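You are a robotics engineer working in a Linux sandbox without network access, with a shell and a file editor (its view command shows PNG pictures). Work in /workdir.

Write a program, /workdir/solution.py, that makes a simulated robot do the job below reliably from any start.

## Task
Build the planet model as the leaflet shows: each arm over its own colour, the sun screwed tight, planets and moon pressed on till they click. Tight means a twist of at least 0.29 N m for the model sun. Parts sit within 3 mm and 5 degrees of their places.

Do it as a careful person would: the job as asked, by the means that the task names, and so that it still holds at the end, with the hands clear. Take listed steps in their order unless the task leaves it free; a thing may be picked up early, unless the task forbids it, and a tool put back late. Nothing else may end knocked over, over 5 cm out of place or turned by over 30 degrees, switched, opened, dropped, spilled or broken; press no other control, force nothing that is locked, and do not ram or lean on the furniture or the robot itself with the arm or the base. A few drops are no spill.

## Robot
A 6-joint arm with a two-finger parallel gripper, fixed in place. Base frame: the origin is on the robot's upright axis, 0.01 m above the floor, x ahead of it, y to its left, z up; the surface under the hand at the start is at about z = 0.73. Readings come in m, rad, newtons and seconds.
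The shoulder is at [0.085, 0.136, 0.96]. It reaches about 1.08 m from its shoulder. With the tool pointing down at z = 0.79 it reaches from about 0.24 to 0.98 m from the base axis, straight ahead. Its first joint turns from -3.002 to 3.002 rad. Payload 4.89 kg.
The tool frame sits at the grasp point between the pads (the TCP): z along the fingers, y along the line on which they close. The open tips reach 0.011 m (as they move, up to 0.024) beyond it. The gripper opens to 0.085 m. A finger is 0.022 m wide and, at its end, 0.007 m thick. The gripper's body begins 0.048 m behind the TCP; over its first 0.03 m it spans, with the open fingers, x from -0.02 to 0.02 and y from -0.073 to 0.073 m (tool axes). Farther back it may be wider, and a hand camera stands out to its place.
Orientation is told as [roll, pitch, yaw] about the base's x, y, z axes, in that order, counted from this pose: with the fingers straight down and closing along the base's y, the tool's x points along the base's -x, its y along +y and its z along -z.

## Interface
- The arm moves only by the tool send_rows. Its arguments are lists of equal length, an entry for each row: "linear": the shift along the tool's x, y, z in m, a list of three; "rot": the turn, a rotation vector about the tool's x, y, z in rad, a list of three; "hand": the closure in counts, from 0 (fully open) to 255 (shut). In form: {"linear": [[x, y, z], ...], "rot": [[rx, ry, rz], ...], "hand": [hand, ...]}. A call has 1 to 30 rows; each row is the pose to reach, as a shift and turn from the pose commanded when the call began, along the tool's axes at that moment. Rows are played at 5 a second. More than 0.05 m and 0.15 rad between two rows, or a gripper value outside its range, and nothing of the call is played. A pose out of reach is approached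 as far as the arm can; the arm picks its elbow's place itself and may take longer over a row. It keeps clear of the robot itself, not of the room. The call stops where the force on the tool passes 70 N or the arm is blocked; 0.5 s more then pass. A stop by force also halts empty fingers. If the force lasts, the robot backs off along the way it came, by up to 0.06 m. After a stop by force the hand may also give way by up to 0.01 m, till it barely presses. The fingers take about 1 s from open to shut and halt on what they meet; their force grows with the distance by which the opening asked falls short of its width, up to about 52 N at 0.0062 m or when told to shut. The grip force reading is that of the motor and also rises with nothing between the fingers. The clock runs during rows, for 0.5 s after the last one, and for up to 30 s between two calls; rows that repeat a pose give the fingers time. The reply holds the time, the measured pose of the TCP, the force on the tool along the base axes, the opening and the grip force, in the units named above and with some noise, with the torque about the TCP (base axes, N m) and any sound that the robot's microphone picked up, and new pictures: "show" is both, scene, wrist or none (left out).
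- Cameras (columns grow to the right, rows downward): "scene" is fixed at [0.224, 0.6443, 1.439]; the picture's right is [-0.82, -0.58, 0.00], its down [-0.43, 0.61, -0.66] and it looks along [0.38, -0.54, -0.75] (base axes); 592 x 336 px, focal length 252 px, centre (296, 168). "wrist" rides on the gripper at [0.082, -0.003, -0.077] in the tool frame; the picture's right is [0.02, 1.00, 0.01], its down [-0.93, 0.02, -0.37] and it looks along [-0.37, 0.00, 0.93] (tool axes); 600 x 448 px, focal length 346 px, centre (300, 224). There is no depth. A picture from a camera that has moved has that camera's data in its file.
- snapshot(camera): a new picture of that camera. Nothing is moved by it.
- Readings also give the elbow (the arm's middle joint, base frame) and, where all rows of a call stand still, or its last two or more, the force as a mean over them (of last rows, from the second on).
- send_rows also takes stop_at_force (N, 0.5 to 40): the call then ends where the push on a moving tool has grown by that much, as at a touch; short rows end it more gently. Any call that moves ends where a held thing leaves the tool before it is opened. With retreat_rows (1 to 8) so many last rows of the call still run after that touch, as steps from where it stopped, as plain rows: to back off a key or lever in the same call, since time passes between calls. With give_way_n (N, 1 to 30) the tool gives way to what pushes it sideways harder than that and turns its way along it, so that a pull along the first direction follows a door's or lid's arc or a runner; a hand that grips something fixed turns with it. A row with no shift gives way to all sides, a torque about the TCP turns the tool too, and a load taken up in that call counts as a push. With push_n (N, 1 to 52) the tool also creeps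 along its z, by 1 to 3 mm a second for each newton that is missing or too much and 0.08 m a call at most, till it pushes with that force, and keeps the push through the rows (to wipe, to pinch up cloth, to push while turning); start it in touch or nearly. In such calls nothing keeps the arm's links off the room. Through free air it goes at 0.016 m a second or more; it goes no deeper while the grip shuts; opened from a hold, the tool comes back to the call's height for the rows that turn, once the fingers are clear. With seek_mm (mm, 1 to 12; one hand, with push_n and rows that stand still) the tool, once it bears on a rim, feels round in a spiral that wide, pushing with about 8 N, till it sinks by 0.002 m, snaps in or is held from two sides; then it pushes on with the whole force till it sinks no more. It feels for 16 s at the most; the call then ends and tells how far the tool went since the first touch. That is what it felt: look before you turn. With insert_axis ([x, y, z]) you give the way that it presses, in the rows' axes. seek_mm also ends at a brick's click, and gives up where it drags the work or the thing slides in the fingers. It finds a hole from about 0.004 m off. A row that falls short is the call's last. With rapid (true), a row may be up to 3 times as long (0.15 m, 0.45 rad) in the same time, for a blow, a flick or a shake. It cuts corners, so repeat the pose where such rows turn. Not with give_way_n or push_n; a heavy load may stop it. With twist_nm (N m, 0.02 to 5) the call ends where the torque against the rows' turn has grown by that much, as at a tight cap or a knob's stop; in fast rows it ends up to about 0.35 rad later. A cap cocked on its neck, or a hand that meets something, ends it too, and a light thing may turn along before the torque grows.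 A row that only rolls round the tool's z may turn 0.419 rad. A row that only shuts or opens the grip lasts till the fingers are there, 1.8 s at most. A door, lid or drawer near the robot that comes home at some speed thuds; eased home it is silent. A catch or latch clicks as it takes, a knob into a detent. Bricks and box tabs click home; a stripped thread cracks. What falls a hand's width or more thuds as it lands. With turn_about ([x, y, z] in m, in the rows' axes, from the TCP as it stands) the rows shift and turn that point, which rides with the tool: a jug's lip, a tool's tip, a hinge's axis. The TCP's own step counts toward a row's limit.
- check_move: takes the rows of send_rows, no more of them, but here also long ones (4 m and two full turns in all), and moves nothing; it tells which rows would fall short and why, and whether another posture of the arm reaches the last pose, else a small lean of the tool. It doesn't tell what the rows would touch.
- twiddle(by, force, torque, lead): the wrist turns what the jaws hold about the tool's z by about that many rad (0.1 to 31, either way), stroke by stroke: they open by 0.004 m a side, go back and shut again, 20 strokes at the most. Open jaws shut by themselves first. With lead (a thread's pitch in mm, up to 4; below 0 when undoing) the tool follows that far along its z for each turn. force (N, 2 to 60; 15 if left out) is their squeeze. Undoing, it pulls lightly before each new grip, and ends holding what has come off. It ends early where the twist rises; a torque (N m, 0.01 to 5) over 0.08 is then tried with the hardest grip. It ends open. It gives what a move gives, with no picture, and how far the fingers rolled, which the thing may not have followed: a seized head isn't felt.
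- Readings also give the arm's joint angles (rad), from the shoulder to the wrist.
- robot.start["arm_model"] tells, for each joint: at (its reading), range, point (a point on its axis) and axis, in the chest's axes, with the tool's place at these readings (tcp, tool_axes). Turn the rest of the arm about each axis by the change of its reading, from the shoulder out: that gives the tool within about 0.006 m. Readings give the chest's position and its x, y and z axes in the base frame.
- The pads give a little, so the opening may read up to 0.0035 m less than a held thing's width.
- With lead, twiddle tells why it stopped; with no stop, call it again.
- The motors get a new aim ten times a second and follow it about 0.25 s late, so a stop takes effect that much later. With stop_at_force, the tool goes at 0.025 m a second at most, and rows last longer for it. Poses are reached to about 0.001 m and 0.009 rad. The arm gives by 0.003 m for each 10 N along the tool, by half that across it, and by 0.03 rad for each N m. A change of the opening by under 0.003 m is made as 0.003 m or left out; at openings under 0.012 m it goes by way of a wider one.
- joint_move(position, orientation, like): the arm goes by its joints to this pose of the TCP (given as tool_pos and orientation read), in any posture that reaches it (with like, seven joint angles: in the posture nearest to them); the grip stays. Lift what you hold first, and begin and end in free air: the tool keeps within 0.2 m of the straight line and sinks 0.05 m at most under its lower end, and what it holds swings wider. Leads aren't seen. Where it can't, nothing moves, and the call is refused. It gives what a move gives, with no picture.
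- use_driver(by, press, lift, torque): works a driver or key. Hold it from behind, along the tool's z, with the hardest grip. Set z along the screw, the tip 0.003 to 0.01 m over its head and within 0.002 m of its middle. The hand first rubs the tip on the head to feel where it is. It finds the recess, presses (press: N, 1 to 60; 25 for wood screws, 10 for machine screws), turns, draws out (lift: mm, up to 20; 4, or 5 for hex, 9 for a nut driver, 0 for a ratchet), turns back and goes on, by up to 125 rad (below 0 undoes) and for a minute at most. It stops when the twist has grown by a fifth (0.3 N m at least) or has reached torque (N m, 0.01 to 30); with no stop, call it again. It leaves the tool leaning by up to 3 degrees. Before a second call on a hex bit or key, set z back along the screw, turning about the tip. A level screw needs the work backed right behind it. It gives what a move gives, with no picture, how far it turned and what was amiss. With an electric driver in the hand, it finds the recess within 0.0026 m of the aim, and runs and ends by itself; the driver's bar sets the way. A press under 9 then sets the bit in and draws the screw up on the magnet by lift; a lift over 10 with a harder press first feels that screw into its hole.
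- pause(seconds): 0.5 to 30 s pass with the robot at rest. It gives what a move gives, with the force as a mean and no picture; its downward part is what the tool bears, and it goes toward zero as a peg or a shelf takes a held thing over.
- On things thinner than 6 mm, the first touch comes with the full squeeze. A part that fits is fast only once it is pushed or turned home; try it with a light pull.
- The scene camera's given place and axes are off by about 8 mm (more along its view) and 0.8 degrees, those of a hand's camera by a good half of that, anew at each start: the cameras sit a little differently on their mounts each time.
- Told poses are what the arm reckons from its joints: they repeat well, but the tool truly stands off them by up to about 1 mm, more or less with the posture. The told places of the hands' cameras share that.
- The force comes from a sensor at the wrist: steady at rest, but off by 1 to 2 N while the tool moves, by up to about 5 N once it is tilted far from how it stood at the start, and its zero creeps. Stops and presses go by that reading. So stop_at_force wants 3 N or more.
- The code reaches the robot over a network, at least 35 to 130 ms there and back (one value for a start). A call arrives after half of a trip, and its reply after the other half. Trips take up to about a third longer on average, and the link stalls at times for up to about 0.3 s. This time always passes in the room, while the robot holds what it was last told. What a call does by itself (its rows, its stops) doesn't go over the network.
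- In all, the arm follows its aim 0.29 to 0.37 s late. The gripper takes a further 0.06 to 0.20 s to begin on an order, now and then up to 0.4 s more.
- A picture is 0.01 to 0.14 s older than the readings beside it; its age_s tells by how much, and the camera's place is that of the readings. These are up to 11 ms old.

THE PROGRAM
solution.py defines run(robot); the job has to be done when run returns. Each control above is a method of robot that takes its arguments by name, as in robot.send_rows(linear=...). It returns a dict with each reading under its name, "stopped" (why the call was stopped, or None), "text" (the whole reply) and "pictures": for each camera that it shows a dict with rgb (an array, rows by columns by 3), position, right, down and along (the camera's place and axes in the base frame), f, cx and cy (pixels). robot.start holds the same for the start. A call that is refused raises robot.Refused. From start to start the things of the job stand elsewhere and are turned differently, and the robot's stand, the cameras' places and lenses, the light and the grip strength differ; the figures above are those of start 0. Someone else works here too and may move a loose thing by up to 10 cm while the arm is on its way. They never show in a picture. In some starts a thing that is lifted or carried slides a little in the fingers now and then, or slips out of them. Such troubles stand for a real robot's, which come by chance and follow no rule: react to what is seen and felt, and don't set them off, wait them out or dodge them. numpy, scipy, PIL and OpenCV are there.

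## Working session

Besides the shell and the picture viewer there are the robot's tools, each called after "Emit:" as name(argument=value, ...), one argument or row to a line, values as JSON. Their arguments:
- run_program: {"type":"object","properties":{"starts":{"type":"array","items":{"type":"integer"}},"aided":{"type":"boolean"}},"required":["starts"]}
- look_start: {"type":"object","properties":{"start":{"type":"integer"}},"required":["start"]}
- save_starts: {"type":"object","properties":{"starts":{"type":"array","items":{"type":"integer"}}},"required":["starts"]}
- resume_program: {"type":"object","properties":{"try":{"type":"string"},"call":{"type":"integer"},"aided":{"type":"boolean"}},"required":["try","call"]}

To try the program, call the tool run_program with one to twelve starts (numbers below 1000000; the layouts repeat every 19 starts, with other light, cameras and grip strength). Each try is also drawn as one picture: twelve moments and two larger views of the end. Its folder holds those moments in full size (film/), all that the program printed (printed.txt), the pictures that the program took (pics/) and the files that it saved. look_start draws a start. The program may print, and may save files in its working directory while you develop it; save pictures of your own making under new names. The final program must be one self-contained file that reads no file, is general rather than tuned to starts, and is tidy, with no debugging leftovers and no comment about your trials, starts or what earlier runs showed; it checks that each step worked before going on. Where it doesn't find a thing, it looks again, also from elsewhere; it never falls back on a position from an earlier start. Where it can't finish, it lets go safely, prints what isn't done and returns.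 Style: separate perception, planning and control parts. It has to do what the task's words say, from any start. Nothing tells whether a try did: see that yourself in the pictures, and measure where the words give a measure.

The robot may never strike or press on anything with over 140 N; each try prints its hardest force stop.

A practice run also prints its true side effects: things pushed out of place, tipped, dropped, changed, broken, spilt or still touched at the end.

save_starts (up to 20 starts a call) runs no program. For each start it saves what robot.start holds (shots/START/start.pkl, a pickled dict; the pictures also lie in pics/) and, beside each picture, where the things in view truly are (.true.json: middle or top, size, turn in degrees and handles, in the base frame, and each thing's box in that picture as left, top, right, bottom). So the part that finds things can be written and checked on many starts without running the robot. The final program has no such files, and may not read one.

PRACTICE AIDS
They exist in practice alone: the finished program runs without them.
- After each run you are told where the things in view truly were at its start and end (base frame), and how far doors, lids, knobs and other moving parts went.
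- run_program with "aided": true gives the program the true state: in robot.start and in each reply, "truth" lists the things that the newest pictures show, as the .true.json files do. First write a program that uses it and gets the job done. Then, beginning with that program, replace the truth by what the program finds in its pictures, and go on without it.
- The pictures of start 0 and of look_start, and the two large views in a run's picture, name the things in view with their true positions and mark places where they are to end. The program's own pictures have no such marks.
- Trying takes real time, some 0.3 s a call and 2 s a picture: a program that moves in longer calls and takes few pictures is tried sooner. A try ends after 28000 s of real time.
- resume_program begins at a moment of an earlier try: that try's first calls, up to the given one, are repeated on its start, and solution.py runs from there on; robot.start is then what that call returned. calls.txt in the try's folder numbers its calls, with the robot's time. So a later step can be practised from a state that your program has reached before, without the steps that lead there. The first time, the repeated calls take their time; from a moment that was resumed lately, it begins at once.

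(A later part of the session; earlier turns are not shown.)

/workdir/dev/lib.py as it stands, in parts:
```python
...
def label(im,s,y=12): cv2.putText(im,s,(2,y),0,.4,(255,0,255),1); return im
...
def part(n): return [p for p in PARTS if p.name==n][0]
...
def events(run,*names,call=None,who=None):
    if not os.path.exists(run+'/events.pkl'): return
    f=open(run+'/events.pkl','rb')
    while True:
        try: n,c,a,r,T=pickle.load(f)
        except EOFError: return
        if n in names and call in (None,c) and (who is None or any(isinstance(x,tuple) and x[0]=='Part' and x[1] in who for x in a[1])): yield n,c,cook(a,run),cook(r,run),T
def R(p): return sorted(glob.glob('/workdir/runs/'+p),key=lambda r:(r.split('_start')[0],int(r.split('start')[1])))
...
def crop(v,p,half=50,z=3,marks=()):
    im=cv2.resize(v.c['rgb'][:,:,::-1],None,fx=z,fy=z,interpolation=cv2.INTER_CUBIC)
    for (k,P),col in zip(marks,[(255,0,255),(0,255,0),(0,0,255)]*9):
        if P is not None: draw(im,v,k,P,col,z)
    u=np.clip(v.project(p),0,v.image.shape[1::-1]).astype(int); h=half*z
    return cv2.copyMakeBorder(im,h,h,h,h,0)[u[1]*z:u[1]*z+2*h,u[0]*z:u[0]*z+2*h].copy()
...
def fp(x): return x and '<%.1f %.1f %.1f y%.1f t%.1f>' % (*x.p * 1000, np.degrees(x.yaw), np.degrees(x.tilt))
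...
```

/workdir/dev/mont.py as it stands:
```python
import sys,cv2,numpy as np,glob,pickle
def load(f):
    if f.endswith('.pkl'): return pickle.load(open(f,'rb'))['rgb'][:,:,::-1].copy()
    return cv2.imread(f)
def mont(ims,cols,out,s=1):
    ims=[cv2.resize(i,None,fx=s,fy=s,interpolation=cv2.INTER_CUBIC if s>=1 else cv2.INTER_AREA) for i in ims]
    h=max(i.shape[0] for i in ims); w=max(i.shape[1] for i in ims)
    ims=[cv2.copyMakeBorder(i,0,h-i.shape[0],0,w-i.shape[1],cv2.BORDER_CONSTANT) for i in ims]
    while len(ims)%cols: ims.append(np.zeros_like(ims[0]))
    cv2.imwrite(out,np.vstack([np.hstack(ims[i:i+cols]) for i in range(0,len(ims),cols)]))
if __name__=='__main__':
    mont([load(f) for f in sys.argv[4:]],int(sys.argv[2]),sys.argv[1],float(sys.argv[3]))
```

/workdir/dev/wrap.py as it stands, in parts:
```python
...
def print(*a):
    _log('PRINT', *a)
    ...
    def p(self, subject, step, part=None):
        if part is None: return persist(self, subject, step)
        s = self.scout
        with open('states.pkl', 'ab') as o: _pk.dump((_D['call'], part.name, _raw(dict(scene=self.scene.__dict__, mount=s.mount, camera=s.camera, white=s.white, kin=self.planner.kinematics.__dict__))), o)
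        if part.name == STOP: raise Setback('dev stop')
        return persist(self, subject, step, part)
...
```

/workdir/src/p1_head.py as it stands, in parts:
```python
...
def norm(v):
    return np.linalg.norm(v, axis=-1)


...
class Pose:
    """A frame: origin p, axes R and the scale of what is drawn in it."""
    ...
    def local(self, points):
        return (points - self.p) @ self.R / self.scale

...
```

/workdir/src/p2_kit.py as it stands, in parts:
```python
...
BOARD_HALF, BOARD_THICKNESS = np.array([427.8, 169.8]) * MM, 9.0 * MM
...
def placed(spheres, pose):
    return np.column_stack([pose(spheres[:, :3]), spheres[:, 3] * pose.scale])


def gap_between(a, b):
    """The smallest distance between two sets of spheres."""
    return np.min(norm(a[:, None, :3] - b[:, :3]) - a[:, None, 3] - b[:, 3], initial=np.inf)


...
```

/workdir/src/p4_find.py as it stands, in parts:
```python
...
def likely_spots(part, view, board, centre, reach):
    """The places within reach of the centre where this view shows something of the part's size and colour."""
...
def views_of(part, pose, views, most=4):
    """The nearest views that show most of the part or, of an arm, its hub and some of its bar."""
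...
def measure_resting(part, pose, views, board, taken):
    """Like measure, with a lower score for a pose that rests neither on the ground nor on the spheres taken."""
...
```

```bash
cd /workdir && cat src/p4*.py
```

```text
def is_pale(part):
    """Whether the part hardly stands out from the white board."""
    return norm(part.colour - 1) < 0.3


def least_score(part):
    """The score from which a part counts as seen."""
    return 0.19 if is_pale(part) else 0.25


def mean_colour(colours):
    return np.nansum(colours, 0) / max(np.isfinite(colours[:, 0]).sum(), 1)


def colour_misfit(colours, expected):
    """How unlike the expected colour these white-balanced colours are; 1 is an ordinary deviation."""
    def parts(c):
        total = c.sum(-1) + 0.1
        return (c @ np.array([[1, 0.5], [-1, 0.5], [0, -1]])) / total[..., None], np.log(total)

    (tint, light), (own_tint, own_light) = parts(colours), parts(expected)
    return np.hypot(norm(tint - own_tint) / (0.03 + 0.2 * norm(own_tint)),
                    (light - own_light) / (0.3 + norm(own_tint)))


def colour_match(colours, expected):
    return np.nan_to_num(1 / (1 + (colour_misfit(colours, expected) / 2) ** 2))


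def roundness(image, radius):
    """For each pixel, how well the edges round it form a circle of this radius."""
    offsets = level_grid(np.zeros(3), radius + 2, 1)
    ring = np.exp(-(norm(offsets) - radius) ** 2)
    kernels = heading(2 * bearing(offsets)) * (ring / ring.sum())[..., None]
    field = edge_field(image)
    return sum(cv2.filter2D(field[..., k], -1, kernels[..., k]) for k in range(2))


def likely_spots(part, view, board, centre, reach):
    """The places within reach of the centre where this view shows something of the part's size and colour."""
    middle = np.array([*centre[:2], board.p[2] + (part.foot + part.face) * board.scale])
    grid = level_grid(middle, reach, part.radius * board.scale / 6)
    if type(part) is Ball:  # seen at a slant, a ball covers a longer patch of the grid
        ray = unit(middle - view.camera.p)
        away = heading(bearing(ray))
        grid += ((grid - middle) @ away)[..., None] * away * (1 / abs(ray[2]) - 1)
    image = view.colours(grid) / view.white
    distance = norm(level_grid(np.zeros(3), 6, 1))
    patch = (distance < 4.5) if type(part) is Ball else (distance > 3.7) & (distance < 5.5)
    colours = cv2.filter2D(np.nan_to_num(image), -1, patch / patch.sum()).clip(0)
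    score = (roundness(image, 6) * colour_match(colours, part.colour)).astype("f4")
    nearby = (abs(board.local(grid)[..., :2]) < BOARD_HALF + 0.2).all(-1)
    rows, columns = np.nonzero((score == cv2.dilate(score, np.ones((9, 9)))) & (score > 0.15) & nearby)
    return [(score[r, c], grid[r, c], view) for r, c in zip(rows, columns)]


def ground(board, points, margin=0.0):
    """The height of the board, widened by the margin, or of the table under these points."""
    beside = (abs(board.local(points)[..., :2]) > BOARD_HALF + margin).any(-1)
    return board.p[2] - beside * BOARD_THICKNESS * board.scale


def first_poses(part, spot, view, board):
    """The ways in which the part could lie if the view shows it at this spot."""
    ray = (spot - view.camera.p) / (spot - view.camera.p)[2]
    for lift in (0, -BOARD_THICKNESS, BOARD_THICKNESS):
        pose = Pose(spot + ray * lift - UP * part.face * board.scale, scale=board.scale)
        if not isinstance(part, Sleeve):
            yield pose
        elif lift <= 0:
            yield pose.turned(UP * best_turn(part, pose, view))
    for height, tilt in RING_RESTS if isinstance(part, RingedBall) else []:
        middle = spot + ray * (ground(board, spot) + height - spot[2])
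        for sector in SECTORS:
            guess = Pose(middle, turn(tilt * sector[0]), board.scale)
            yield fit(part.outline, guess, [view], slack(0.01, 0, 0.02, 0.02), (12, 8, 5))[0]


def colour_blobs(part, views, board, taken, centre, reach):
    """The points in space, outside the spheres taken, at which the views agree best on a lump of the part's colour."""
    cell = part.radius / 2.5
    area = (board.p, BOARD_HALF + 0.16) if centre is None else (np.append(centre[:2], board.p[2]), reach)
    grid = level_grid(*area, cell, board.yaw)
    heights = np.arange(-0.004, 0.09, 1.5 * cell)
    votes, voters = np.zeros((2, len(heights), *grid.shape[:2]))
    for view in views:
        match = colour_match(view.image / view.white, part.colour).astype("f4")
        size = view.f * part.radius * view.camera.R[2, 2] / (board.p[2] - view.camera.p[2])
        lumps = cv2.GaussianBlur(match, (0, 0), 0.55 * size) - cv2.GaussianBlur(match, (0, 0), 1.3 * size)
        lumps[np.isnan(view.image[..., 0])] = np.nan
        near = norm(grid[..., :2] - view.camera.p[:2]) < 0.35
        for k, height in enumerate(heights):
            vote = sample(lumps, view.project(grid + UP * height))
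            votes[k] += np.nan_to_num(vote) * near
            voters[k] += np.isfinite(vote) * near
    votes /= voters + 1
    peaks = np.argwhere((votes == maximum_filter(votes, 7)) & (votes > 0.03))
    points = (grid[row, column] + UP * heights[k] for k, row, column in sorted(peaks, key=lambda i: -votes[tuple(i)]))
    return islice((point for point in points if gap_between(beads(point, 0), taken) > MM), 6)


def tumbled_poses(part, middle, views, scale):
    """Poses near this point, in any attitude, in which the part's body covers its colour in all the views."""
    def cover(places, axes, blur):
        points = places[:, None] + np.swapaxes(axes @ body.T, 1, 2)
        seen = np.array([sample(cv2.GaussianBlur(match, (0, 0), blur * view.f / norm(view.camera.p - middle))
                                + 0 * view.image[..., 0], view.project(points)) for view, match in zip(views, matches)])
        agreed = np.exp((np.nansum(np.log(seen + 0.02), 0) - 1) / (np.isfinite(seen).sum(0) + 0.3))
        return agreed @ part.body[:, 3] * (abs(axes[:, 2, 0]) < 0.7)

    matches = [(colour_match(view.image / view.white, part.colour) ** 2).astype("f4") for view in views]
    body = scale * (part.body[:, :3] - UP * part.face / 2)
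    levers = np.sqrt((norm(body)[:, None] ** 2 - body ** 2).mean(0))
    random = np.random.default_rng(0)
    places, axes = np.tile(middle, (6000, 1)), Rotation.from_quat(random.normal(size=(6000, 4))).as_matrix()
    kept = np.argsort(-cover(places, axes, 0.006))[:60]
    for blur in np.geomspace(0.005, 0.001, 14):
        steps = random.normal(size=(len(kept), 40, 6)) * np.linspace(0, 0.6 * blur, 40)[:, None]
        turns = Rotation.from_rotvec(steps[..., 3:].reshape(-1, 3) / levers).as_matrix()
        places, axes = (places[kept, None] + steps[..., :3]).reshape(-1, 3), axes[kept].repeat(40, 0) @ turns
        scores = cover(places, axes, blur).reshape(-1, 40)
        kept = (40 * np.arange(len(scores)) + scores.argmax(1))[np.argsort(-scores.max(1))[:int(0.86 * len(scores))]]
    poses = [Pose(places[k], axes[k] @ turn([flip, 0, 0]), scale) @ Pose(-UP * part.face / 2)
             for k in kept for flip in (0, np.pi)]
    return [pose for pose in poses if part is not SLEEVE or pose.tilt <= np.pi / 2]


def poses_at_blob(part, middle, views, scale):
    """The ways in which a part that has fallen could lie with its hub or ball about at this point."""
    views = sorted((view for view in views if np.isfinite(view.colours(middle[None])).all()),
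                   key=lambda view: norm(view.camera.p - middle))[:5]
    if not views:
        return []
    if type(part) is Ball:
        return [fit(part.outline, Pose(middle, scale=scale), views, slack(0.004, 0.005), (9, 6))[0]]
    poses = tumbled_poses(part, middle, views, scale)
    turns = np.radians([0, 22, 45, 67] if part is SLEEVE else [0])
    return [pose.turned(angle * pose.R[:, 2]) for pose in poses for angle in turns]


def limb_support(arm, pose, view):
    return view.support(arm.limb_outline(pose.local(view.camera.p)), pose).sum()


def bar_contrast(arm, hub, view):
    """For each degree round the hub at this point, how plainly a bar of the hub's colour runs that way."""
    ways = circle(np.zeros(3), 1, 360)[:, None, None, :3]
    across = np.array([[-1.8], [-0.4], [0.4], [1.8]]) * BAR_HALF * unit(np.cross(ways, view.camera.p - hub))
    own = mean_colour(view.colours(circle(hub + UP * 4 * MM, 0.75 * arm.radius, 20)[:, :3]))
    colours = view.colours(hub + arm.spine[1::2, :1, None] * ways + across)
    return colour_match(colours / view.white, own / view.white).mean(1) @ [-1, 1, 1, -1]


def best_turn(part, pose, view):
    """The heading in which the view shows an arm's bar, or the sides of the sleeve's hole."""
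    if isinstance(part, Arm):
        rough = np.radians(bar_contrast(part, pose(UP * 0.8 * BAR_HEIGHT), view).argmax())
        return max(rough + np.linspace(-0.012, 0.012, 13) / part.pins[0, 0],
                   key=lambda angle: limb_support(part, pose.turned(UP * angle), view))
    angles = np.radians(np.arange(0, 90, 3))
    corners = heading(angles[:, None] + np.pi / 4 * np.arange(1, 8, 2)) * 1.15 * HOLE_HALF + UP * part.height
    return angles[np.argmin(np.nansum(view.colours(pose(corners)), (1, 2)))]


def views_of(part, pose, views, most=4):
    """The nearest views that show most of the part or, of an arm, its hub and some of its bar."""
    def shown(view):
        features = part.features(pose.local(view.camera.p))
        return all(view.shows(outline, pose).mean() > share for (outline, _), share in zip(features, (0.75, 0.1)))

    return list(islice(filter(shown, sorted(views, key=lambda view: norm(view.camera.p - pose.p))), most))


def likeness(part, pose, views, features=None):
    """How well the views' edges and colours agree with all features of the part at this pose, from 0 to 1."""
    def scores_in(view):
        for outline, patch in (features or part.features)(pose.local(view.camera.p)):
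            shown = view.shows(outline, pose)
            edges = view.support(outline, pose).sum() / max(shown.sum(), 5)
            colour = colour_match(mean_colour(view.colours(pose(patch))) / view.white, part.colour)
            yield max(edges, 0) * colour * shown.mean(), shown.mean()

    pose = Pose(pose.p, scale=pose.scale) if type(part) is Ball else pose
    scores, weights = np.sum([list(scores_in(view)) for view in views], 0).T
    return np.prod((scores + 0.01) / (weights + 0.05)) ** (1 / len(scores))


def measure(part, pose, views):
    """Refines the pose of a part that lies about. Returns it with a score from 0 to 1."""
    views = views_of(part, pose, views)
    if not views:
        return pose, 0.0
    if type(part) is Ball:
        widest = max(0.3 * part.radius * views[0].f / norm(views[0].camera.p - pose.p), 4)
        pose, agreement = fit(part.outline, pose, views, slack(0.004, 0.003), np.geomspace(widest, 1.5, 5))
    else:
        for _ in range(2):
            pose, agreement = fit(part.outline, pose, views, slack(0.004, 0.003, 0.1, 0.1))
    return pose, np.sqrt(agreement) * likeness(part, pose, views) * (0.8 if len(views) == 1 else 1)


def measure_resting(part, pose, views, board, taken):
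    """Like measure, with a lower score for a pose that rests neither on the ground nor on the spheres taken."""
    pose, score = measure(part, pose, views)
    body = placed(part.body, pose)
    hover = np.min(body[:, 2] - body[:, 3] - ground(board, body[:, :3]) + 0.04 * norm(part.body[:, :2]))
    gap = gap_between(body, taken)
    afloat = max(-0.002 - hover, 0) if hover < 0.012 else min(hover - 0.012, max(gap - 0.008, 0.001))
    return pose, score / (1 + (afloat / 0.004) ** 2)


def candidates(part, views, board, taken, centre, reach):
    """Scored poses for the part, from around the centre or else from below each view."""
    def scored(poses):
        return [measure_resting(part, pose, views, board, taken) for pose in poses]

    def best():
        return max([score for _, score in found], default=0)

    spots = [spot for view in views for shape in ([part, part.globe] if isinstance(part, RingedBall) else [part])
             for spot in likely_spots(shape, view, board, view.camera.p if centre is None else centre, reach)]
    tried, found = [], []
    for strength, spot, view in sorted(spots, key=lambda s: -s[0]):
        if len(tried) == 10 or strength < 0.6 * best():
            break
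        if sum(norm(spot - other) < part.radius for other in tried) < 3 and gap_between(beads(spot, 0), taken) > 0:
            tried.append(spot)
            found += scored(first_poses(part, spot, view, board))
    if views and best() < 2 * least_score(part):
        for middle in colour_blobs(part, views, board, taken, centre, reach):
            found += scored(poses_at_blob(part, middle, views, board.scale)) if best() < 2 * least_score(part) else []
    if isinstance(part, Sleeve) and 0.08 < best() < 2 * least_score(part):
        pose = max(found, key=lambda result: result[1])[0]
        found += scored(pose.turned(0.17 * pose.R @ sector[0], pose(UP * part.face)) for sector in SECTORS)
    return found


def turned_over(arm, pose):
    """The pose of an arm that lies in the same place with its other side up."""
    return pose @ Pose(UP * arm.height, turn([0, 0.5 * arm.height / arm.pins[0, 0], 0]) @ turn([np.pi, 0, 0]))


def locate(parts, views, board, taken, centre=None, reach=0.3, guesses=(), skipped=(), upset=(), wanted=()):
    """Finds the parts, each in a place of its own, outside the spheres that are taken and not at the points skipped.

    Upset arms may lie on their backs. For the wanted parts a fainter likeness will do.
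    """
    scored = [(part, *measure_resting(part, pose, views, board, taken)) for part, pose in guesses]
    plain = [part for part, _, score in scored if score > 2 * least_score(part)]
    scored += [(part, *result) for part in parts if part not in plain
               for result in candidates(part, views, board, taken, centre, reach)]
    scored += [(part, *measure_resting(part, turned_over(part, pose), views, board, taken))
               for part, pose, score in scored if part in upset and isinstance(part, Arm) and score > 0.15]
    found = {}
    for part, pose, score in sorted(scored, key=lambda s: -s[2]):
        body = placed(part.body, pose)
        enough = score > least_score(part) * (0.7 if part in wanted else 1)
        if (enough and part not in found and gap_between(body, taken) > -0.005
                and all(norm((pose(UP * part.face) - point)[:2]) > 0.005 for point in skipped)):
            found[part] = pose
            taken = np.vstack([taken, body])
    return found


def best_match(parts, pose, views):
    """Which of these parts close views show at this pose, by looks and by size; the first if it is a near thing."""
    def score(part):
        sized, _ = fit(part.outline, pose, views, slack(0.003, 0.003, size=0.1))
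        return measure(part, pose, views)[1] / (1 + ((sized.scale / pose.scale - 1) / 0.06) ** 2)

    return max(parts, key=lambda part: score(part) * (1.15 if part is parts[0] else 1))


def neck_ways(ball):
    """The directions in which a resting ball's neck can point; the first is straight down."""
    step = min(0.087, MM / ball.foot)
    return np.vstack([-UP] + [circle(-UP * np.cos(tilt), np.sin(tilt), int(2 * np.pi * np.sin(tilt) / step) + 1)[:, :3]
                              for tilt in np.arange(ball.fallen_tilt, 3.1, step)])


def band_evidence(ball, pose, view, ways):
    """Log odds for each way the neck could point, from how well a banded planet's stripes run round it."""
    disc = level_grid(UP, 1.2, 0.1).reshape(-1, 3)
    points = ball.radius * unit(disc) @ turn(swing(UP, unit(view.camera.p - pose.p))).T
    pixels = view.project(pose.p + points)
    slopes = np.stack([view.project(pose.p + points + np.cross(1e-3 * e, points)) - pixels for e in np.eye(3)], 1)
    along = heading(2 * bearing(ways @ slopes))[..., :2]
    return -25 * (np.nan_to_num(sample(view.field, pixels))[:, None] * along).sum(-1).mean(0)


def neck_evidence(ball, pose, view, ways):
    """Log odds for each way the neck could point: its rim shows, its hole is dark, it breaks the ball's outline."""
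    def seen(points):
        return np.log(view.colours(pose(points)) + 0.03)

    def edge(points, tangents):
        return view.support(np.concatenate([points, tangents], -1), pose)

    pose, _ = fit(ball.outline, Pose(pose.p, scale=pose.scale), [view], slack(MM, MM), (2, 1.5))
    eye = pose.local(view.camera.p)
    towards, horizon = unit(eye), norm(ball.outline(eye)[0, :3])
    end, side = ball.foot * ways[:, None], unit(np.cross(ways, towards) + 1e-9)
    facing = (ways * unit(eye - ball.foot * ways)).sum(1)
    count = 16 * round(ball.neck_radius / (5 * MM))
    spokes = circle(np.zeros(3), 1, 2 * count)[1::2, :2] @ np.stack([side, np.cross(ways, side)], 1)
    rim, along = end + ball.neck_radius * spokes, np.cross(ways[:, None], spokes)
    flat = eye + (rim - eye) / (1 - rim @ eye / (eye @ eye))[..., None]
    across, outward, beyond = np.cross(along, towards), unit(flat), (norm(flat) - horizon) / MM
    shown = (((facing[:, None] > 0) | (spokes @ towards > 0)) & ((beyond > 0) | (rim @ eye > ball.radius ** 2))
             ) * np.clip(abs(beyond) - 0.4, 0, 1) * norm(across)
    contrast = norm(seen(rim + 0.5 * MM * unit(across)) - seen(rim - 0.5 * MM * unit(across)))
    unbroken = (beyond > 0) * edge(horizon * outward, np.cross(towards, outward))
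    hole, lip = (seen(end + share * ball.hole_radius * spokes).mean(-1) for share in (0.52, 1.7))
    darkness = np.nan_to_num(np.sort(lip, 1)[:, :count * 5 // 8].mean(1) - hole.mean(1), nan=0.15).clip(0)
    return ((shown * (1.25 * np.tanh(np.nan_to_num(contrast) / 0.3) * edge(rim, along) - 0.55 * unbroken - 0.4)).sum(1)
            + np.clip((facing - 0.1) / 0.4, 0, 1) * (4.3 * np.tanh(darkness / 0.5) - 2.2))


def orient_ball(ball, pose, views, board, untouched):
    """Turns a ball's pose to the way its neck points. In doubt, also returns the side from which to look again."""
    ways = neck_ways(ball)
    scores = sum(neck_evidence(ball, pose, view, ways) for view in views) + 2.2 * (ways[:, 2] == ways[1, 2])
    scores += sum(band_evidence(ball, pose, view, ways) for view in views if ball.banded)
    below = ground(board, pose.p)
    higher = ((pose.p[2] - below) / pose.scale - (ball.foot + ball.radius) / 2) / MM + 0.5
    scores[0] += 7 * np.clip(higher * max(ball.foot - ball.radius, 0) / MM, -1, 1) * (abs(higher) < 3)
    scores[0] += 0.5 * ball.neck_radius / MM + untouched * (2 if below < board.p[2] else 4.5) - 1
    best = scores.argmax()
    nearby = ways @ ways[best] > 0.92
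    rival = np.where(nearby, -np.inf, scores).argmax()
    way = unit(np.exp(scores - scores[best])[nearby] @ ways[nearby]) if best else -UP
    doubt = ways[best or rival] if scores[best] < scores[rival] + 5 else None
    return Pose(pose.p, turn(swing(-UP, way)), pose.scale), doubt


def orient_ring(planet, pose, views):
    """Turns a ringed planet's pose over if its neck shows above the ring."""
    upright, inverted = sorted((pose, pose.turned(np.pi * pose.R[:, 0])), key=lambda other: other.tilt)
    globe = inverted @ Pose(planet.body[0, :3])
    odds = sum(neck_evidence(planet.globe, globe, view, -inverted.R.T[2:]) for view in views)
    return inverted if odds[0] > -2 * len(views) else upright


def paper(view, points):
    """1 where the view shows something white or grey at these points, -1 where it shows something else."""
    ratio = np.log((view.colours(points) + 0.01) / (view.white + 0.01))
    tint = norm(ratio - ratio.mean(-1, keepdims=True))
    return np.clip(np.minimum((0.11 - tint) / 0.05, (ratio.mean(-1) + 0.9) / 0.3), -1, 1)


def find_leaflet(views, board):
    """The pose of the leaflet that leans beyond the board, or None."""
    edge = polygon(LEAFLET_CORNERS, 9)
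    edge = edge[edge[:, 2] < 0.2]
    inward = 0.008 * np.cross(unit(np.cross([1, 0, 0], LEAFLET_CORNERS[2] - LEAFLET_CORNERS[1])), edge[:, 3:])
    feet = board(level_grid(np.array([0, BOARD_HALF[1] + 0.1, -BOARD_THICKNESS]), (0.3, 0.11), 0.008)).reshape(-1, 1, 3)
    best = 0.25 * len(edge), None
    for yaw in np.radians(np.arange(-20, 21, 2.5)):
        axes = board.R @ turn(UP * yaw)
        steps = np.array([paper(view, feet + (edge[:, :3] + inward) @ axes.T)
                          - paper(view, feet + (edge[:, :3] - inward) @ axes.T) for view in views])
        scores = (np.nansum(steps, 0) / (np.isfinite(steps).sum(0) + 1)).sum(-1)
        if scores.max() > best[0]:
            best = scores.max(), Pose(feet[scores.argmax(), 0], axes, board.scale)
    return best[1]


def refine_board(board, views):
    """Moves the roughly known board, either way round, until its edges and its pegs lie where they are seen."""
    def fitted(pose):
        return fit(lambda eye: edges, pose, views, slack(0.02, 0, 0, 0.03), (16, 12, 8, 4, 2))[0]

    def support(outline, pose):
        return sum(view.support(outline, pose).sum(-1) for view in views)

    def slid(pose):
        return fitted(pose @ Pose(slides[support(crosswise + slides[:, None], pose).argmax(), :3]))

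    edges, pegs = polygon(BOARD_CORNERS, 40), np.vstack([circle(peg, PEG_RADIUS, 12) for peg in PEGS])
    crosswise = np.vstack([edges[edges[:, 3] == 0], pegs])
    slides = np.outer(np.arange(-250, 251) * MM, np.eye(6)[0])
    found = [slid(slid(fitted(board @ Pose([0, across, 0], turn(UP * yaw)))))
             for yaw, across in product((0, np.pi), np.linspace(-0.044, 0.044, 5))]
    return max(found, key=lambda pose: support(edges, pose) + support(pegs, pose))


def field_votes(views, stand):
    """How well each of the stand's fields (columns) matches each arm's colour (rows)."""
    patch = np.array([[32, 0], [50, 9], [50, -9], [65, 13], [65, -13]]) @ np.eye(2, 3) * MM + UP * STAND_TOP
    colours = np.array([view.colours(stand([patch @ sector.T for sector in SECTORS])) / view.white for view in views])
    return np.array([colour_match(colours, arm.colour).sum((0, 2)) for arm in ARMS])


def read_sectors(views, stand):
    """For each arm, the number of the stand's field that has its colour."""
    return dict(zip(ARMS, linear_sum_assignment(field_votes(views, stand), maximize=True)[1]))


def recover_stand(stand, sectors, view):
    """The pose of a stand that has been moved or turned; None if the view doesn't show it."""
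    sighting = sight_stand(view, stand)
    if sighting is None:
        return None
    choices = [Pose(sighting.p, turn(UP * sighting.yaw) @ sector, stand.scale) for sector in SECTORS]
    order = [sectors[arm] for arm in ARMS]
    return track_stand(max(choices, key=lambda pose: np.trace(field_votes([view], pose)[:, order])), view)


def track_stand(stand, view):
    """The stand's pose, measured again from near where it was; None if it isn't there."""
    pose, agreement = fit(lambda eye: KITE_EDGES, stand, [view], slack(0.003, 0, 0, 0.03), (5, 3, 2, 1.5))
    return pose if agreement > 0.45 else None


def confirm(part, pose, view):
    """A loose part's pose, corrected by this last view before the grip; None if it is no longer there."""
    found, _ = fit(part.outline, pose, [view], slack(MM, 0, 0, 0.01 * isinstance(part, Sleeve)))
    return found if likeness(part, found, [view]) > 0.7 * least_score(part) else None


def measure_held(part, pose, tool, view, carried):
    """The pose of the part between the fingers. If it was carried, it may have slid down the pads or swung."""
    across = tool.R[:, 1]
    ahead = unit(np.cross(across, UP))
    pads = Pose(pose.p, np.column_stack([ahead, across, np.cross(ahead, across)]))
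    view = copy(view)
    view.camera = pads.inverse() @ view.camera
    shifts, turns = ([0.3, 0.3, 5], [0.005, 0.1, 0.05]) if carried else ([1.5, 1, 0], [0.02, 0.01, 0.03])
    spread = np.array([*np.multiply(shifts, MM), *np.multiply(turns, type(part) is not Ball), 0.03])
    held = pads.inverse() @ pose
    best, least = fit(part.outline, held, [view], spread, (5, 3, 2, 1.5))
    least += 0.07
    outline = part.outline(held.local(view.camera.p))
    swings = set(product(*(spread[4:6, None] * np.linspace(-4, 4, 21))))
    slipped = [held.shifted(-UP * sunk).turned([0, *swung]) for swung in swings for sunk in np.arange(5) * 1.5 * MM]
    for guess in nlargest(8 * carried, slipped, key=lambda other: view.support(outline, other).sum()):
        other, agreement = fit(part.outline, guess, [view], spread, (5, 3, 2, 1.5))
        if agreement > least:
            best, least = other, agreement
    return pads @ Pose(best.p, best.R, pose.scale)


def measure_limb(arm, seat, view, drop=0.0):
    """An arm's pose on the post, where it may hang askew up to drop above its seat."""
    tries = [seat @ Pose(UP * z, turn([0, sag, yaw])) for z in np.arange(0, drop + MM, 0.002)
             for yaw in (-0.025, 0, 0.025) for sag in ((0, 0.03, 0.06) if drop else [0])]
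    pose = max(tries, key=lambda other: limb_support(arm, other, view))
    return fit(arm.limb_outline, pose, [view], slack(0.3 * MM, 0.1 * drop, 0.3 * drop, 0.03), (5, 3, 2, 1.5))[0]


def measure_pin(arm, pin, seat, view):
    """The top of the riser under one of an arm's pins; None if it doesn't show."""
    def outline(eye):
        return pin_outline(arm.pins[pin], eye)

    pose, agreement = fit(outline, measure_limb(arm, seat, view), [view], slack(0.7 * MM), (2.5, 1.5, 1.5))
    riser = np.split(arm.risers, len(arm.pins))[pin]
    score = agreement * likeness(arm, pose, [view], lambda eye: [(outline(eye), riser)])
    return pose(riser[-1]) if score > 0.08 else None


def shows_mounted(part, seat, drop, view):
    """Whether the view shows the part at its seat or, for an arm, up to drop above it."""
    if isinstance(part, Arm):
        pose = measure_limb(part, seat, view, drop)
        shown = likeness(part, pose, [view], part.limb_features) > least_score(part)
        return shown and abs(wrap(pose.yaw - seat.yaw)) < 0.08
    pose, _ = fit(part.outline, seat, [view], slack(0.003), (10, 6, 3, 1.5))
    return likeness(part, pose, [view]) > 0.7 * least_score(part) and norm(pose.p - seat.p) < 0.008


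def locate_on_peg(part, seat, peg, views):
    """The pose of a part that hangs, perhaps askew, on a peg of this length above its seat; or None."""
    def best(guesses):
        found = [measure(part, pose, views) for pose in guesses]
        return max([(score, pose) for pose, score in found if norm(pose.p[:2] - seat.p[:2]) < 0.008],
                   key=lambda result: result[0], default=(0.0, None))

    level = [Pose(seat.p + UP * z, scale=seat.scale) for z in np.arange(0, peg, 0.004)]
    if isinstance(part, Sleeve):
        level = [pose.turned(UP * best_turn(part, pose, view)) for pose in level for view in views[:2]]
    askew = [pose for depth in (0.008, 0.018)
             for pose in poses_at_blob(part, seat.p + UP * max(peg - depth, 0), views, seat.scale)]
    score, pose = best(level + askew)
    return pose if score > 1.3 * least_score(part) else None
```

```bash
cd /workdir/dev && cat > t_c90.py <<'E'
from lib import *
run=R('037_start90')[0]
M=part('moon'); ims=[]
for n,c,a,r,T in events(run,'locate'):
    if M not in a[0]: continue
    V,b=a[1],a[2]
    P=Pose([.5351,-.6317,.7580],scale=b.scale)
    W=views_of(M,P,V,6)
    Q,s=measure_resting(M,P,V,b,a[3])
    got=r.get(M)
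    gs=got and measure_resting(M,got,V,b,a[3])[1]
    sp=[(round(float(sc),2),v.call) for v in V for sc,p,_ in likely_spots(M,v,b,P.p,.05) if norm(p-P.p)<.012]
    print(c,len(V),len(W),fp(Q),round(s,2),sp,'got',fp(got),gs and round(gs,2), got and b.local(got.p))
    if len(V)>10:
        for v in W: ims.append(label(crop(v,P.p,40,3),str(v.call)))
        while len(ims)%6: ims.append(ims[0]*0)
print(b.local(P.p),BOARD_HALF)
mont(ims,6,'/workdir/tmp/m.png')
E
python t_c90.py
```

```text
55 25 3 <535.0 -632.5 756.6 y0.0 t0.0> 0.37 [(0.36, 8), (0.19, 10), (0.41, 10), (0.35, 33), (0.25, 37)] got <814.8 -714.5 748.1 y0.0 t0.0> 0.17 [-0.0381  0.3531 -0.002 ]
61 3 0 <535.1 -631.7 758.0 y0.0 t0.0> 0.0 [] got None None None
67 3 0 <535.1 -631.7 758.0 y0.0 t0.0> 0.0 [] got <778.0 -659.3 814.5 y0.0 t0.0> 0.2 [-0.044   0.287   0.0645]
74 3 0 <535.1 -631.7 758.0 y0.0 t0.0> 0.0 [] got None None None
80 3 0 <535.1 -631.7 758.0 y0.0 t0.0> 0.0 [(0.16, 76)] got <758.3 -708.1 749.0 y0.0 t0.0> 0.21 [ 0.002   0.3127 -0.0012]
86 3 0 <535.1 -631.7 758.0 y0.0 t0.0> 0.0 [] got None None None
92 3 0 <535.1 -631.7 758.0 y0.0 t0.0> 0.0 [] got <595.5 -905.1 750.7 y0.0 t0.0> 0.2 [0.2526 0.3643 0.0005]
100 3 0 <535.1 -631.7 758.0 y0.0 t0.0> 0.0 [] got None None None
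106 3 0 <535.1 -631.7 758.0 y0.0 t0.0> 0.0 [] got None None None
154 22 3 <534.9 -631.8 758.1 y0.0 t0.0> 0.38 [(0.27, 124), (0.3, 124), (0.29, 124), (0.63, 126), (0.32, 138)] got <537.1 -633.7 766.9 y0.0 t0.0> 0.49 [0.1279 0.116  0.0167]
160 3 3 <535.1 -631.9 758.0 y0.0 t0.0> 0.32 [(0.3, 156), (0.28, 158), (0.57, 160)] got None None None
166 3 3 <534.7 -631.3 757.1 y0.0 t0.0> 0.33 [(0.48, 162), (0.68, 164), (0.52, 166)] got None None None
214 22 3 <535.2 -631.5 758.7 y0.0 t0.0> 0.36 [(0.36, 184), (0.64, 186), (0.19, 198), (0.28, 198)] got None None None
280 28 3 <535.1 -631.6 757.9 y0.0 t0.0> 0.53 [(0.24, 236), (0.71, 248), (0.4, 250), (0.36, 280)] got <8.0 -653.1 749.1 y0.0 t0.0> 0.17 [ 0.5529 -0.2007 -0.001 ]
289 3 0 <535.1 -631.7 758.0 y0.0 t0.0> 0.0 [] got None None None
340 22 3 <535.4 -631.8 758.7 y0.0 t0.0> 0.42 [(0.31, 310), (0.66, 312), (0.31, 324)] got None None None
406 28 3 <535.0 -631.6 758.2 y0.0 t0.0> 0.48 [(0.22, 362), (0.68, 374), (0.35, 376), (0.38, 406)] got None None None
454 22 3 <535.4 -631.7 759.2 y0.0 t0.0> 0.44 [(0.31, 424), (0.7, 426), (0.36, 438)] got <535.3 -631.7 759.0 y0.0 t0.0> 0.44 [0.1281 0.1133 0.0088]
460 3 3 <535.2 -631.7 757.9 y0.0 t0.0> 0.31 [(0.31, 456), (0.27, 456), (0.23, 458), (0.29, 458), (0.49, 460)] got <535.1 -631.7 757.9 y0.0 t0.0> 0.31 [0.1282 0.1132 0.0078]
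976 3 3 <535.2 -631.9 758.1 y0.0 t0.0> 0.35 [(0.35, 970), (0.35, 974), (0.41, 976)] got <535.2 -631.9 758.1 y0.0 t0.0> 0.35 [0.1282 0.1133 0.008 ]
[0.1282 0.1131 0.0079] [0.4278 0.1698]
```

```bash
cd /workdir/dev && cat > t_c90.py <<'E'
from lib import *
run=R('037_start90')[0]
M=part('moon'); ims=[]
for call in (55,154,160,166,214,454,460):
  for n,c,a,r,T in events(run,'locate',call=call):
    V,b=a[1],a[2]
    P=Pose([.5351,-.6317,.7580],scale=b.scale)
    print(c,[p.name for p in a[0]],'gap to taken',gap_between(placed(M.body,P),a[3]),len(a))
    print('   ',{k.name:(fp(v),round(float(gap_between(placed(M.body,P),placed(k.body,v))),3),round(float(measure_resting(k,v,V,b,a[3])[1]),2)) for k,v in r.items()})
    print('   ',[x for x in a[4:]])
    W=views_of(M,P,V,6)
    if c in(160,55):
        for v in W: ims.append(label(crop(v,P.p,70,2,list(r.items())),str(v.call)))
        while len(ims)%3: ims.append(ims[0]*0)
mont(ims,3,'/workdir/tmp/m.png')
E
python t_c90.py
```

```text
55 ['blue arm', 'teal arm', 'brown arm', 'orange arm', 'red arm', 'green arm', 'yellow arm', 'grey arm', 'sleeve', 'sun', 'Jupiter', 'Saturn', 'Uranus', 'Neptune', 'moon', 'Mercury', 'Venus', 'Earth', 'Mars'] gap to taken 0.07723493680386911 10
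    {'sun': ('<170.4 -640.0 772.2 y0.0 t0.0>', 0.334, 0.79), 'Venus': ('<211.2 -569.9 761.5 y0.0 t0.0>', 0.312, 0.73), 'sleeve': ('<586.9 -306.6 750.0 y54.7 t1.0>', 0.31, 0.64), 'Jupiter': ('<367.3 -631.5 770.0 y0.0 t0.0>', 0.142, 0.64), 'Uranus': ('<299.1 -873.5 753.7 y0.0 t0.0>', 0.317, 0.63), 'blue arm': ('<940.5 -360.8 749.7 y-135.5 t0.4>', 0.297, 0.58), 'green arm': ('<371.1 -535.1 750.1 y-134.7 t1.1>', 0.168, 0.62), 'Neptune': ('<395.6 -751.6 764.2 y0.0 t0.0>', 0.164, 0.62), 'Saturn': ('<209.0 -740.4 759.1 y0.0 t43.9>', 0.318, 0.61), 'yellow arm': ('<717.4 -139.5 749.9 y-112.1 t0.5>', 0.449, 0.6), 'Mars': ('<322.1 -773.4 760.1 y0.0 t0.0>', 0.239, 0.57), 'Earth': ('<727.9 -625.5 753.2 y0.0 t0.0>', 0.175, 0.56), 'teal arm': ('<816.1 -378.2 749.7 y30.5 t0.9>', 0.357, 0.53), 'orange arm': ('<774.7 -276.6 750.0 y35.3 t0.4>', 0.407, 0.48), 'brown arm': ('<890.0 -285.7 750.2 y-155.2 t0.9>', 0.352, 0.49), 'red arm': ('<726.4 -246.9 749.4 y57.6 t1.0>', 0.408, 0.41), 'grey arm': ('<310.2 -476.7 749.8 y-119.2 t0.6>', 0.251, 0.44), 'Mercury': ('<385.2 -681.8 759.8 y0.0 t0.0>', 0.142, 0.44), 'moon': ('<814.8 -714.5 748.1 y0.0 t0.0>', 0.276, 0.17)}
    [None, 0.3, [], [], [], []]
55 [] gap to taken 0.07723493680386911 10
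    {}
    [None, 0.3, [], [], [], []]
154 ['blue arm', 'teal arm', 'brown arm', 'orange arm', 'red arm', 'green arm', 'yellow arm', 'grey arm', 'sleeve', 'sun', 'Jupiter', 'Saturn', 'Uranus', 'Neptune', 'moon', 'Mercury', 'Venus', 'Earth', 'Mars'] gap to taken 0.07723493680386911 10
    {'sun': ('<170.4 -640.0 772.2 y0.0 t0.0>', 0.334, 0.76), 'Uranus': ('<298.8 -873.7 753.4 y0.0 t0.0>', 0.318, 0.71), 'red arm': ('<725.9 -247.3 749.8 y57.6 t0.9>', 0.407, 0.7), 'sleeve': ('<586.6 -307.0 749.9 y55.0 t1.1>', 0.31, 0.66), 'Venus': ('<211.1 -569.9 761.0 y0.0 t0.0>', 0.312, 0.64), 'Neptune': ('<395.4 -751.7 764.3 y0.0 t0.0>', 0.164, 0.63), 'yellow arm': ('<717.3 -139.1 750.2 y-112.4 t0.9>', 0.45, 0.49), 'orange arm': ('<774.3 -276.4 750.1 y35.3 t1.0>', 0.407, 0.61), 'Mars': ('<322.0 -773.6 760.1 y0.0 t0.0>', 0.239, 0.61), 'Jupiter': ('<367.3 -631.4 769.4 y0.0 t0.0>', 0.142, 0.59), 'Saturn': ('<208.9 -740.4 759.1 y0.0 t44.0>', 0.318, 0.59), 'Earth': ('<729.2 -626.1 750.4 y0.0 t0.0>', 0.176, 0.55), 'green arm': ('<371.1 -535.2 750.1 y-134.5 t0.7>', 0.168, 0.5), 'teal arm': ('<815.8 -378.1 749.5 y30.5 t0.8>', 0.356, 0.49), 'grey arm': ('<310.4 -476.5 750.3 y-119.2 t0.2>', 0.251, 0.47), 'Mercury': ('<385.0 -681.6 759.6 y0.0 t0.0>', 0.142, 0.45), 'brown arm': ('<890.2 -286.0 750.8 y-155.3 t1.3>', 0.352, 0.44), 'blue arm': ('<940.0 -361.5 751.1 y-135.7 t3.1>', 0.296, 0.42), 'moon': ('<537.1 -633.7 766.9 y0.0 t0.0>', -0.006, 0.49)}
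    [None, 0.3, [[<lib.Ball object at 0x7f012bb52f90>, <lib.Pose object at 0x7f012b3b7b30>], [<lib.Ball object at 0x7f012bbf1bf0>, <lib.Pose object at 0x7f012b3b7bf0>], [<lib.Sleeve object at 0x7f012bb52e40>, <lib.Pose object at 0x7f012b3b7770>], [<lib.Ball object at 0x7f012bba3890>, <lib.Pose object at 0x7f012b3b7830>], [<lib.Ball object at 0x7f012b688d60>, <lib.Pose object at 0x7f012b3b7e30>], [<lib.Arm object at 0x7f012bb52cf0>, <lib.Pose object at 0x7f012b3b7e90>], [<lib.Arm object at 0x7f012bbcdeb0>, <lib.Pose object at 0x7f012b3b7ef0>], [<lib.Ball object at 0x7f012b689350>, <lib.Pose object at 0x7f012b3b7fb0>], [<lib.RingedBall object at 0x7f012bb530e0>, <lib.Pose object at 0x7f012b3b8050>], [<lib.Arm object at 0x7f012bbf18c0>, <lib.Pose object at 0x7f012b3b8110>], [<lib.Ball object at 0x7f012bbdf550>, <lib.Pose object at 0x7f012b3b81d0>], [<lib.Arm object at 0x7f012bba3610>, <lib.Pose object at 0x7f012b3b8290>], [<lib.Arm object at 0x7f012b689220>, <lib.Pose object at 0x7f012b3b8350>], [<lib.Arm object at 0x7f012bba3750>, <lib.Pose object at 0x7f012b3b8410>], [<lib.Arm object at 0x7f012b6890f0>, <lib.Pose object at 0x7f012b3b84d0>], [<lib.Arm object at 0x7f012bbf19d0>, <lib.Pose object at 0x7f012b3b8590>], [<lib.Ball object at 0x7f012bbf1ae0>, <lib.Pose object at 0x7f012b3b8650>], [<lib.Ball object at 0x7f012bbdf350>, <lib.Pose object at 0x7f012b3b8710>]], [array([ 0.8148, -0.7145,  0.7481]), array([ 0.778 , -0.6593,  0.8145]), array([ 0.7583, -0.7081,  0.749 ]), array([ 0.5955, -0.9051,  0.7507])], [], []]
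160 ['moon'] gap to taken 0.07723493680386911 10
    {}
    [array([ 0.5371, -0.6337,  0.7669]), 0.15, [[<lib.Ball object at 0x7f012bbce8d0>, <lib.Pose object at 0x7f012b3ba330>]], [], [], []]
166 ['moon'] gap to taken 0.07723493680386911 10
    {}
    [None, 0.3, [], [array([ 0.8148, -0.7145,  0.7481]), array([ 0.778 , -0.6593,  0.8145]), array([ 0.7583, -0.7081,  0.749 ]), array([ 0.5955, -0.9051,  0.7507]), array([ 0.5371, -0.6337,  0.7669])], [], []]
214 ['blue arm', 'teal arm', 'brown arm', 'orange arm', 'red arm', 'green arm', 'yellow arm', 'grey arm', 'sleeve', 'sun', 'Jupiter', 'Saturn', 'Uranus', 'Neptune', 'moon', 'Mercury', 'Venus', 'Earth', 'Mars'] gap to taken 0.07723493680386911 10
    {'sun': ('<170.3 -640.1 772.4 y0.0 t0.0>', 0.334, 0.76), 'red arm': ('<726.2 -247.2 749.4 y57.6 t1.1>', 0.407, 0.73), 'Uranus': ('<298.9 -873.6 753.3 y0.0 t0.0>', 0.317, 0.71), 'sleeve': ('<586.8 -306.8 749.8 y55.0 t0.8>', 0.31, 0.66), 'Venus': ('<211.0 -570.1 761.4 y0.0 t0.0>', 0.312, 0.63), 'Neptune': ('<395.5 -751.9 764.1 y0.0 t0.0>', 0.164, 0.63), 'Saturn': ('<209.0 -740.4 759.5 y0.1 t43.8>', 0.318, 0.6), 'orange arm': ('<774.5 -276.4 750.1 y35.4 t0.9>', 0.407, 0.6), 'Mars': ('<322.0 -773.7 759.9 y0.0 t0.0>', 0.239, 0.59), 'Earth': ('<729.7 -626.0 749.6 y0.0 t0.0>', 0.177, 0.55), 'Jupiter': ('<367.2 -631.5 769.1 y0.0 t0.0>', 0.142, 0.58), 'yellow arm': ('<717.8 -139.3 750.5 y-112.5 t1.3>', 0.449, 0.48), 'Mercury': ('<385.1 -681.5 759.3 y0.0 t0.0>', 0.142, 0.5), 'green arm': ('<371.0 -535.3 750.0 y-134.7 t0.6>', 0.168, 0.5), 'brown arm': ('<890.4 -285.9 750.9 y-155.4 t1.3>', 0.352, 0.48), 'teal arm': ('<816.0 -378.0 749.4 y30.4 t1.0>', 0.357, 0.47), 'grey arm': ('<310.3 -476.5 750.2 y-119.2 t0.1>', 0.251, 0.45), 'blue arm': ('<940.5 -360.9 750.9 y-135.7 t0.3>', 0.296, 0.42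)}
    [None, 0.3, [[<lib.Ball object at 0x7f012bb52f90>, <lib.Pose object at 0x7f012b3de5d0>], [<lib.Ball object at 0x7f012bbf1bf0>, <lib.Pose object at 0x7f012b3de690>], [<lib.Sleeve object at 0x7f012bb52e40>, <lib.Pose object at 0x7f012b3de210>], [<lib.Ball object at 0x7f012bba3890>, <lib.Pose object at 0x7f012b3de2d0>], [<lib.Ball object at 0x7f012b688d60>, <lib.Pose object at 0x7f012b3de8d0>], [<lib.Arm object at 0x7f012bb52cf0>, <lib.Pose object at 0x7f012b3de930>], [<lib.Arm object at 0x7f012bbcdeb0>, <lib.Pose object at 0x7f012b3de990>], [<lib.Ball object at 0x7f012b689350>, <lib.Pose object at 0x7f012b3dea50>], [<lib.RingedBall object at 0x7f012bb530e0>, <lib.Pose object at 0x7f012b3deab0>], [<lib.Arm object at 0x7f012bbf18c0>, <lib.Pose object at 0x7f012b3deb70>], [<lib.Ball object at 0x7f012bbdf550>, <lib.Pose object at 0x7f012b3dec30>], [<lib.Arm object at 0x7f012bba3610>, <lib.Pose object at 0x7f012b3decf0>], [<lib.Arm object at 0x7f012b689220>, <lib.Pose object at 0x7f012b3dedb0>], [<lib.Arm object at 0x7f012bba3750>, <lib.Pose object at 0x7f012b3dee70>], [<lib.Arm object at 0x7f012b6890f0>, <lib.Pose object at 0x7f012b3def30>], [<lib.Arm object at 0x7f012bbf19d0>, <lib.Pose object at 0x7f012b3deff0>], [<lib.Ball object at 0x7f012bbf1ae0>, <lib.Pose object at 0x7f012b3df0b0>], [<lib.Ball object at 0x7f012bbdf350>, <lib.Pose object at 0x7f012b3df170>]], [array([ 0.8148, -0.7145,  0.7481]), array([ 0.778 , -0.6593,  0.8145]), array([ 0.7583, -0.7081,  0.749 ]), array([ 0.5955, -0.9051,  0.7507]), array([ 0.5371, -0.6337,  0.7669])], [], []]
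454 ['blue arm', 'teal arm', 'brown arm', 'orange arm', 'red arm', 'green arm', 'yellow arm', 'grey arm', 'sleeve', 'sun', 'Jupiter', 'Saturn', 'Uranus', 'Neptune', 'moon', 'Mercury', 'Venus', 'Earth', 'Mars'] gap to taken 0.07723493680386911 10
    {'sun': ('<170.5 -640.2 772.4 y0.0 t0.0>', 0.334, 0.76), 'red arm': ('<726.1 -247.1 749.6 y57.6 t1.6>', 0.407, 0.7), 'Uranus': ('<298.8 -873.3 753.1 y0.0 t0.0>', 0.317, 0.69), 'sleeve': ('<586.7 -306.8 749.7 y55.0 t0.5>', 0.31, 0.66), 'Venus': ('<211.2 -570.2 761.3 y0.0 t0.0>', 0.311, 0.65), 'Saturn': ('<209.0 -740.5 759.2 y0.0 t44.2>', 0.318, 0.61), 'Jupiter': ('<367.3 -631.5 769.4 y0.0 t0.0>', 0.142, 0.61), 'yellow arm': ('<717.3 -139.4 749.9 y-112.5 t1.2>', 0.449, 0.49), 'orange arm': ('<774.4 -276.5 749.9 y35.5 t0.6>', 0.407, 0.6), 'Neptune': ('<395.4 -751.3 764.4 y0.0 t0.0>', 0.164, 0.61), 'Mars': ('<321.9 -773.3 760.0 y0.0 t0.0>', 0.239, 0.57), 'Earth': ('<728.8 -626.0 751.3 y0.0 t0.0>', 0.175, 0.55), 'moon': ('<535.3 -631.7 759.0 y0.0 t0.0>', -0.014, 0.44), 'green arm': ('<371.0 -535.3 749.9 y-134.6 t0.7>', 0.168, 0.5), 'teal arm': ('<815.8 -378.3 749.2 y30.4 t1.1>', 0.356, 0.46), 'grey arm': ('<310.3 -476.6 750.2 y-119.3 t0.3>', 0.251, 0.46), 'brown arm': ('<890.0 -286.1 750.0 y-155.2 t1.4>', 0.352, 0.44), 'Mercury': ('<384.9 -681.6 759.7 y0.0 t0.0>', 0.142, 0.44), 'blue arm': ('<939.6 -361.6 751.6 y-135.5 t4.1>', 0.296, 0.42)}
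    [None, 0.3, [[<lib.Ball object at 0x7f012bb52f90>, <lib.Pose object at 0x7f012b229130>], [<lib.Ball object at 0x7f012bbf1bf0>, <lib.Pose object at 0x7f012b2291f0>], [<lib.Sleeve object at 0x7f012bb52e40>, <lib.Pose object at 0x7f012b228d70>], [<lib.Ball object at 0x7f012bba3890>, <lib.Pose object at 0x7f012b228e30>], [<lib.Ball object at 0x7f012b688d60>, <lib.Pose object at 0x7f012b229430>], [<lib.Arm object at 0x7f012bb52cf0>, <lib.Pose object at 0x7f012b229490>], [<lib.Arm object at 0x7f012bbcdeb0>, <lib.Pose object at 0x7f012b2294f0>], [<lib.Ball object at 0x7f012b689350>, <lib.Pose object at 0x7f012b2295b0>], [<lib.RingedBall object at 0x7f012bb530e0>, <lib.Pose object at 0x7f012b229610>], [<lib.Arm object at 0x7f012bbf18c0>, <lib.Pose object at 0x7f012b2296d0>], [<lib.Ball object at 0x7f012bbdf550>, <lib.Pose object at 0x7f012b229790>], [<lib.Arm object at 0x7f012bba3610>, <lib.Pose object at 0x7f012b229850>], [<lib.Arm object at 0x7f012b689220>, <lib.Pose object at 0x7f012b229910>], [<lib.Arm object at 0x7f012bba3750>, <lib.Pose object at 0x7f012b2299d0>], [<lib.Arm object at 0x7f012b6890f0>, <lib.Pose object at 0x7f012b229a90>], [<lib.Arm object at 0x7f012bbf19d0>, <lib.Pose object at 0x7f012b229b50>], [<lib.Ball object at 0x7f012bbf1ae0>, <lib.Pose object at 0x7f012b229c10>], [<lib.Ball object at 0x7f012bbdf350>, <lib.Pose object at 0x7f012b229cd0>]], [], [], []]
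460 ['moon'] gap to taken 0.07723493680386911 10
    {'moon': ('<535.1 -631.7 757.9 y0.0 t0.0>', -0.015, 0.31)}
    [array([ 0.5353, -0.6317,  0.759 ]), 0.15, [[<lib.Ball object at 0x7f012bbce8d0>, <lib.Pose object at 0x7f012b22bbf0>]], [], [], []]
```

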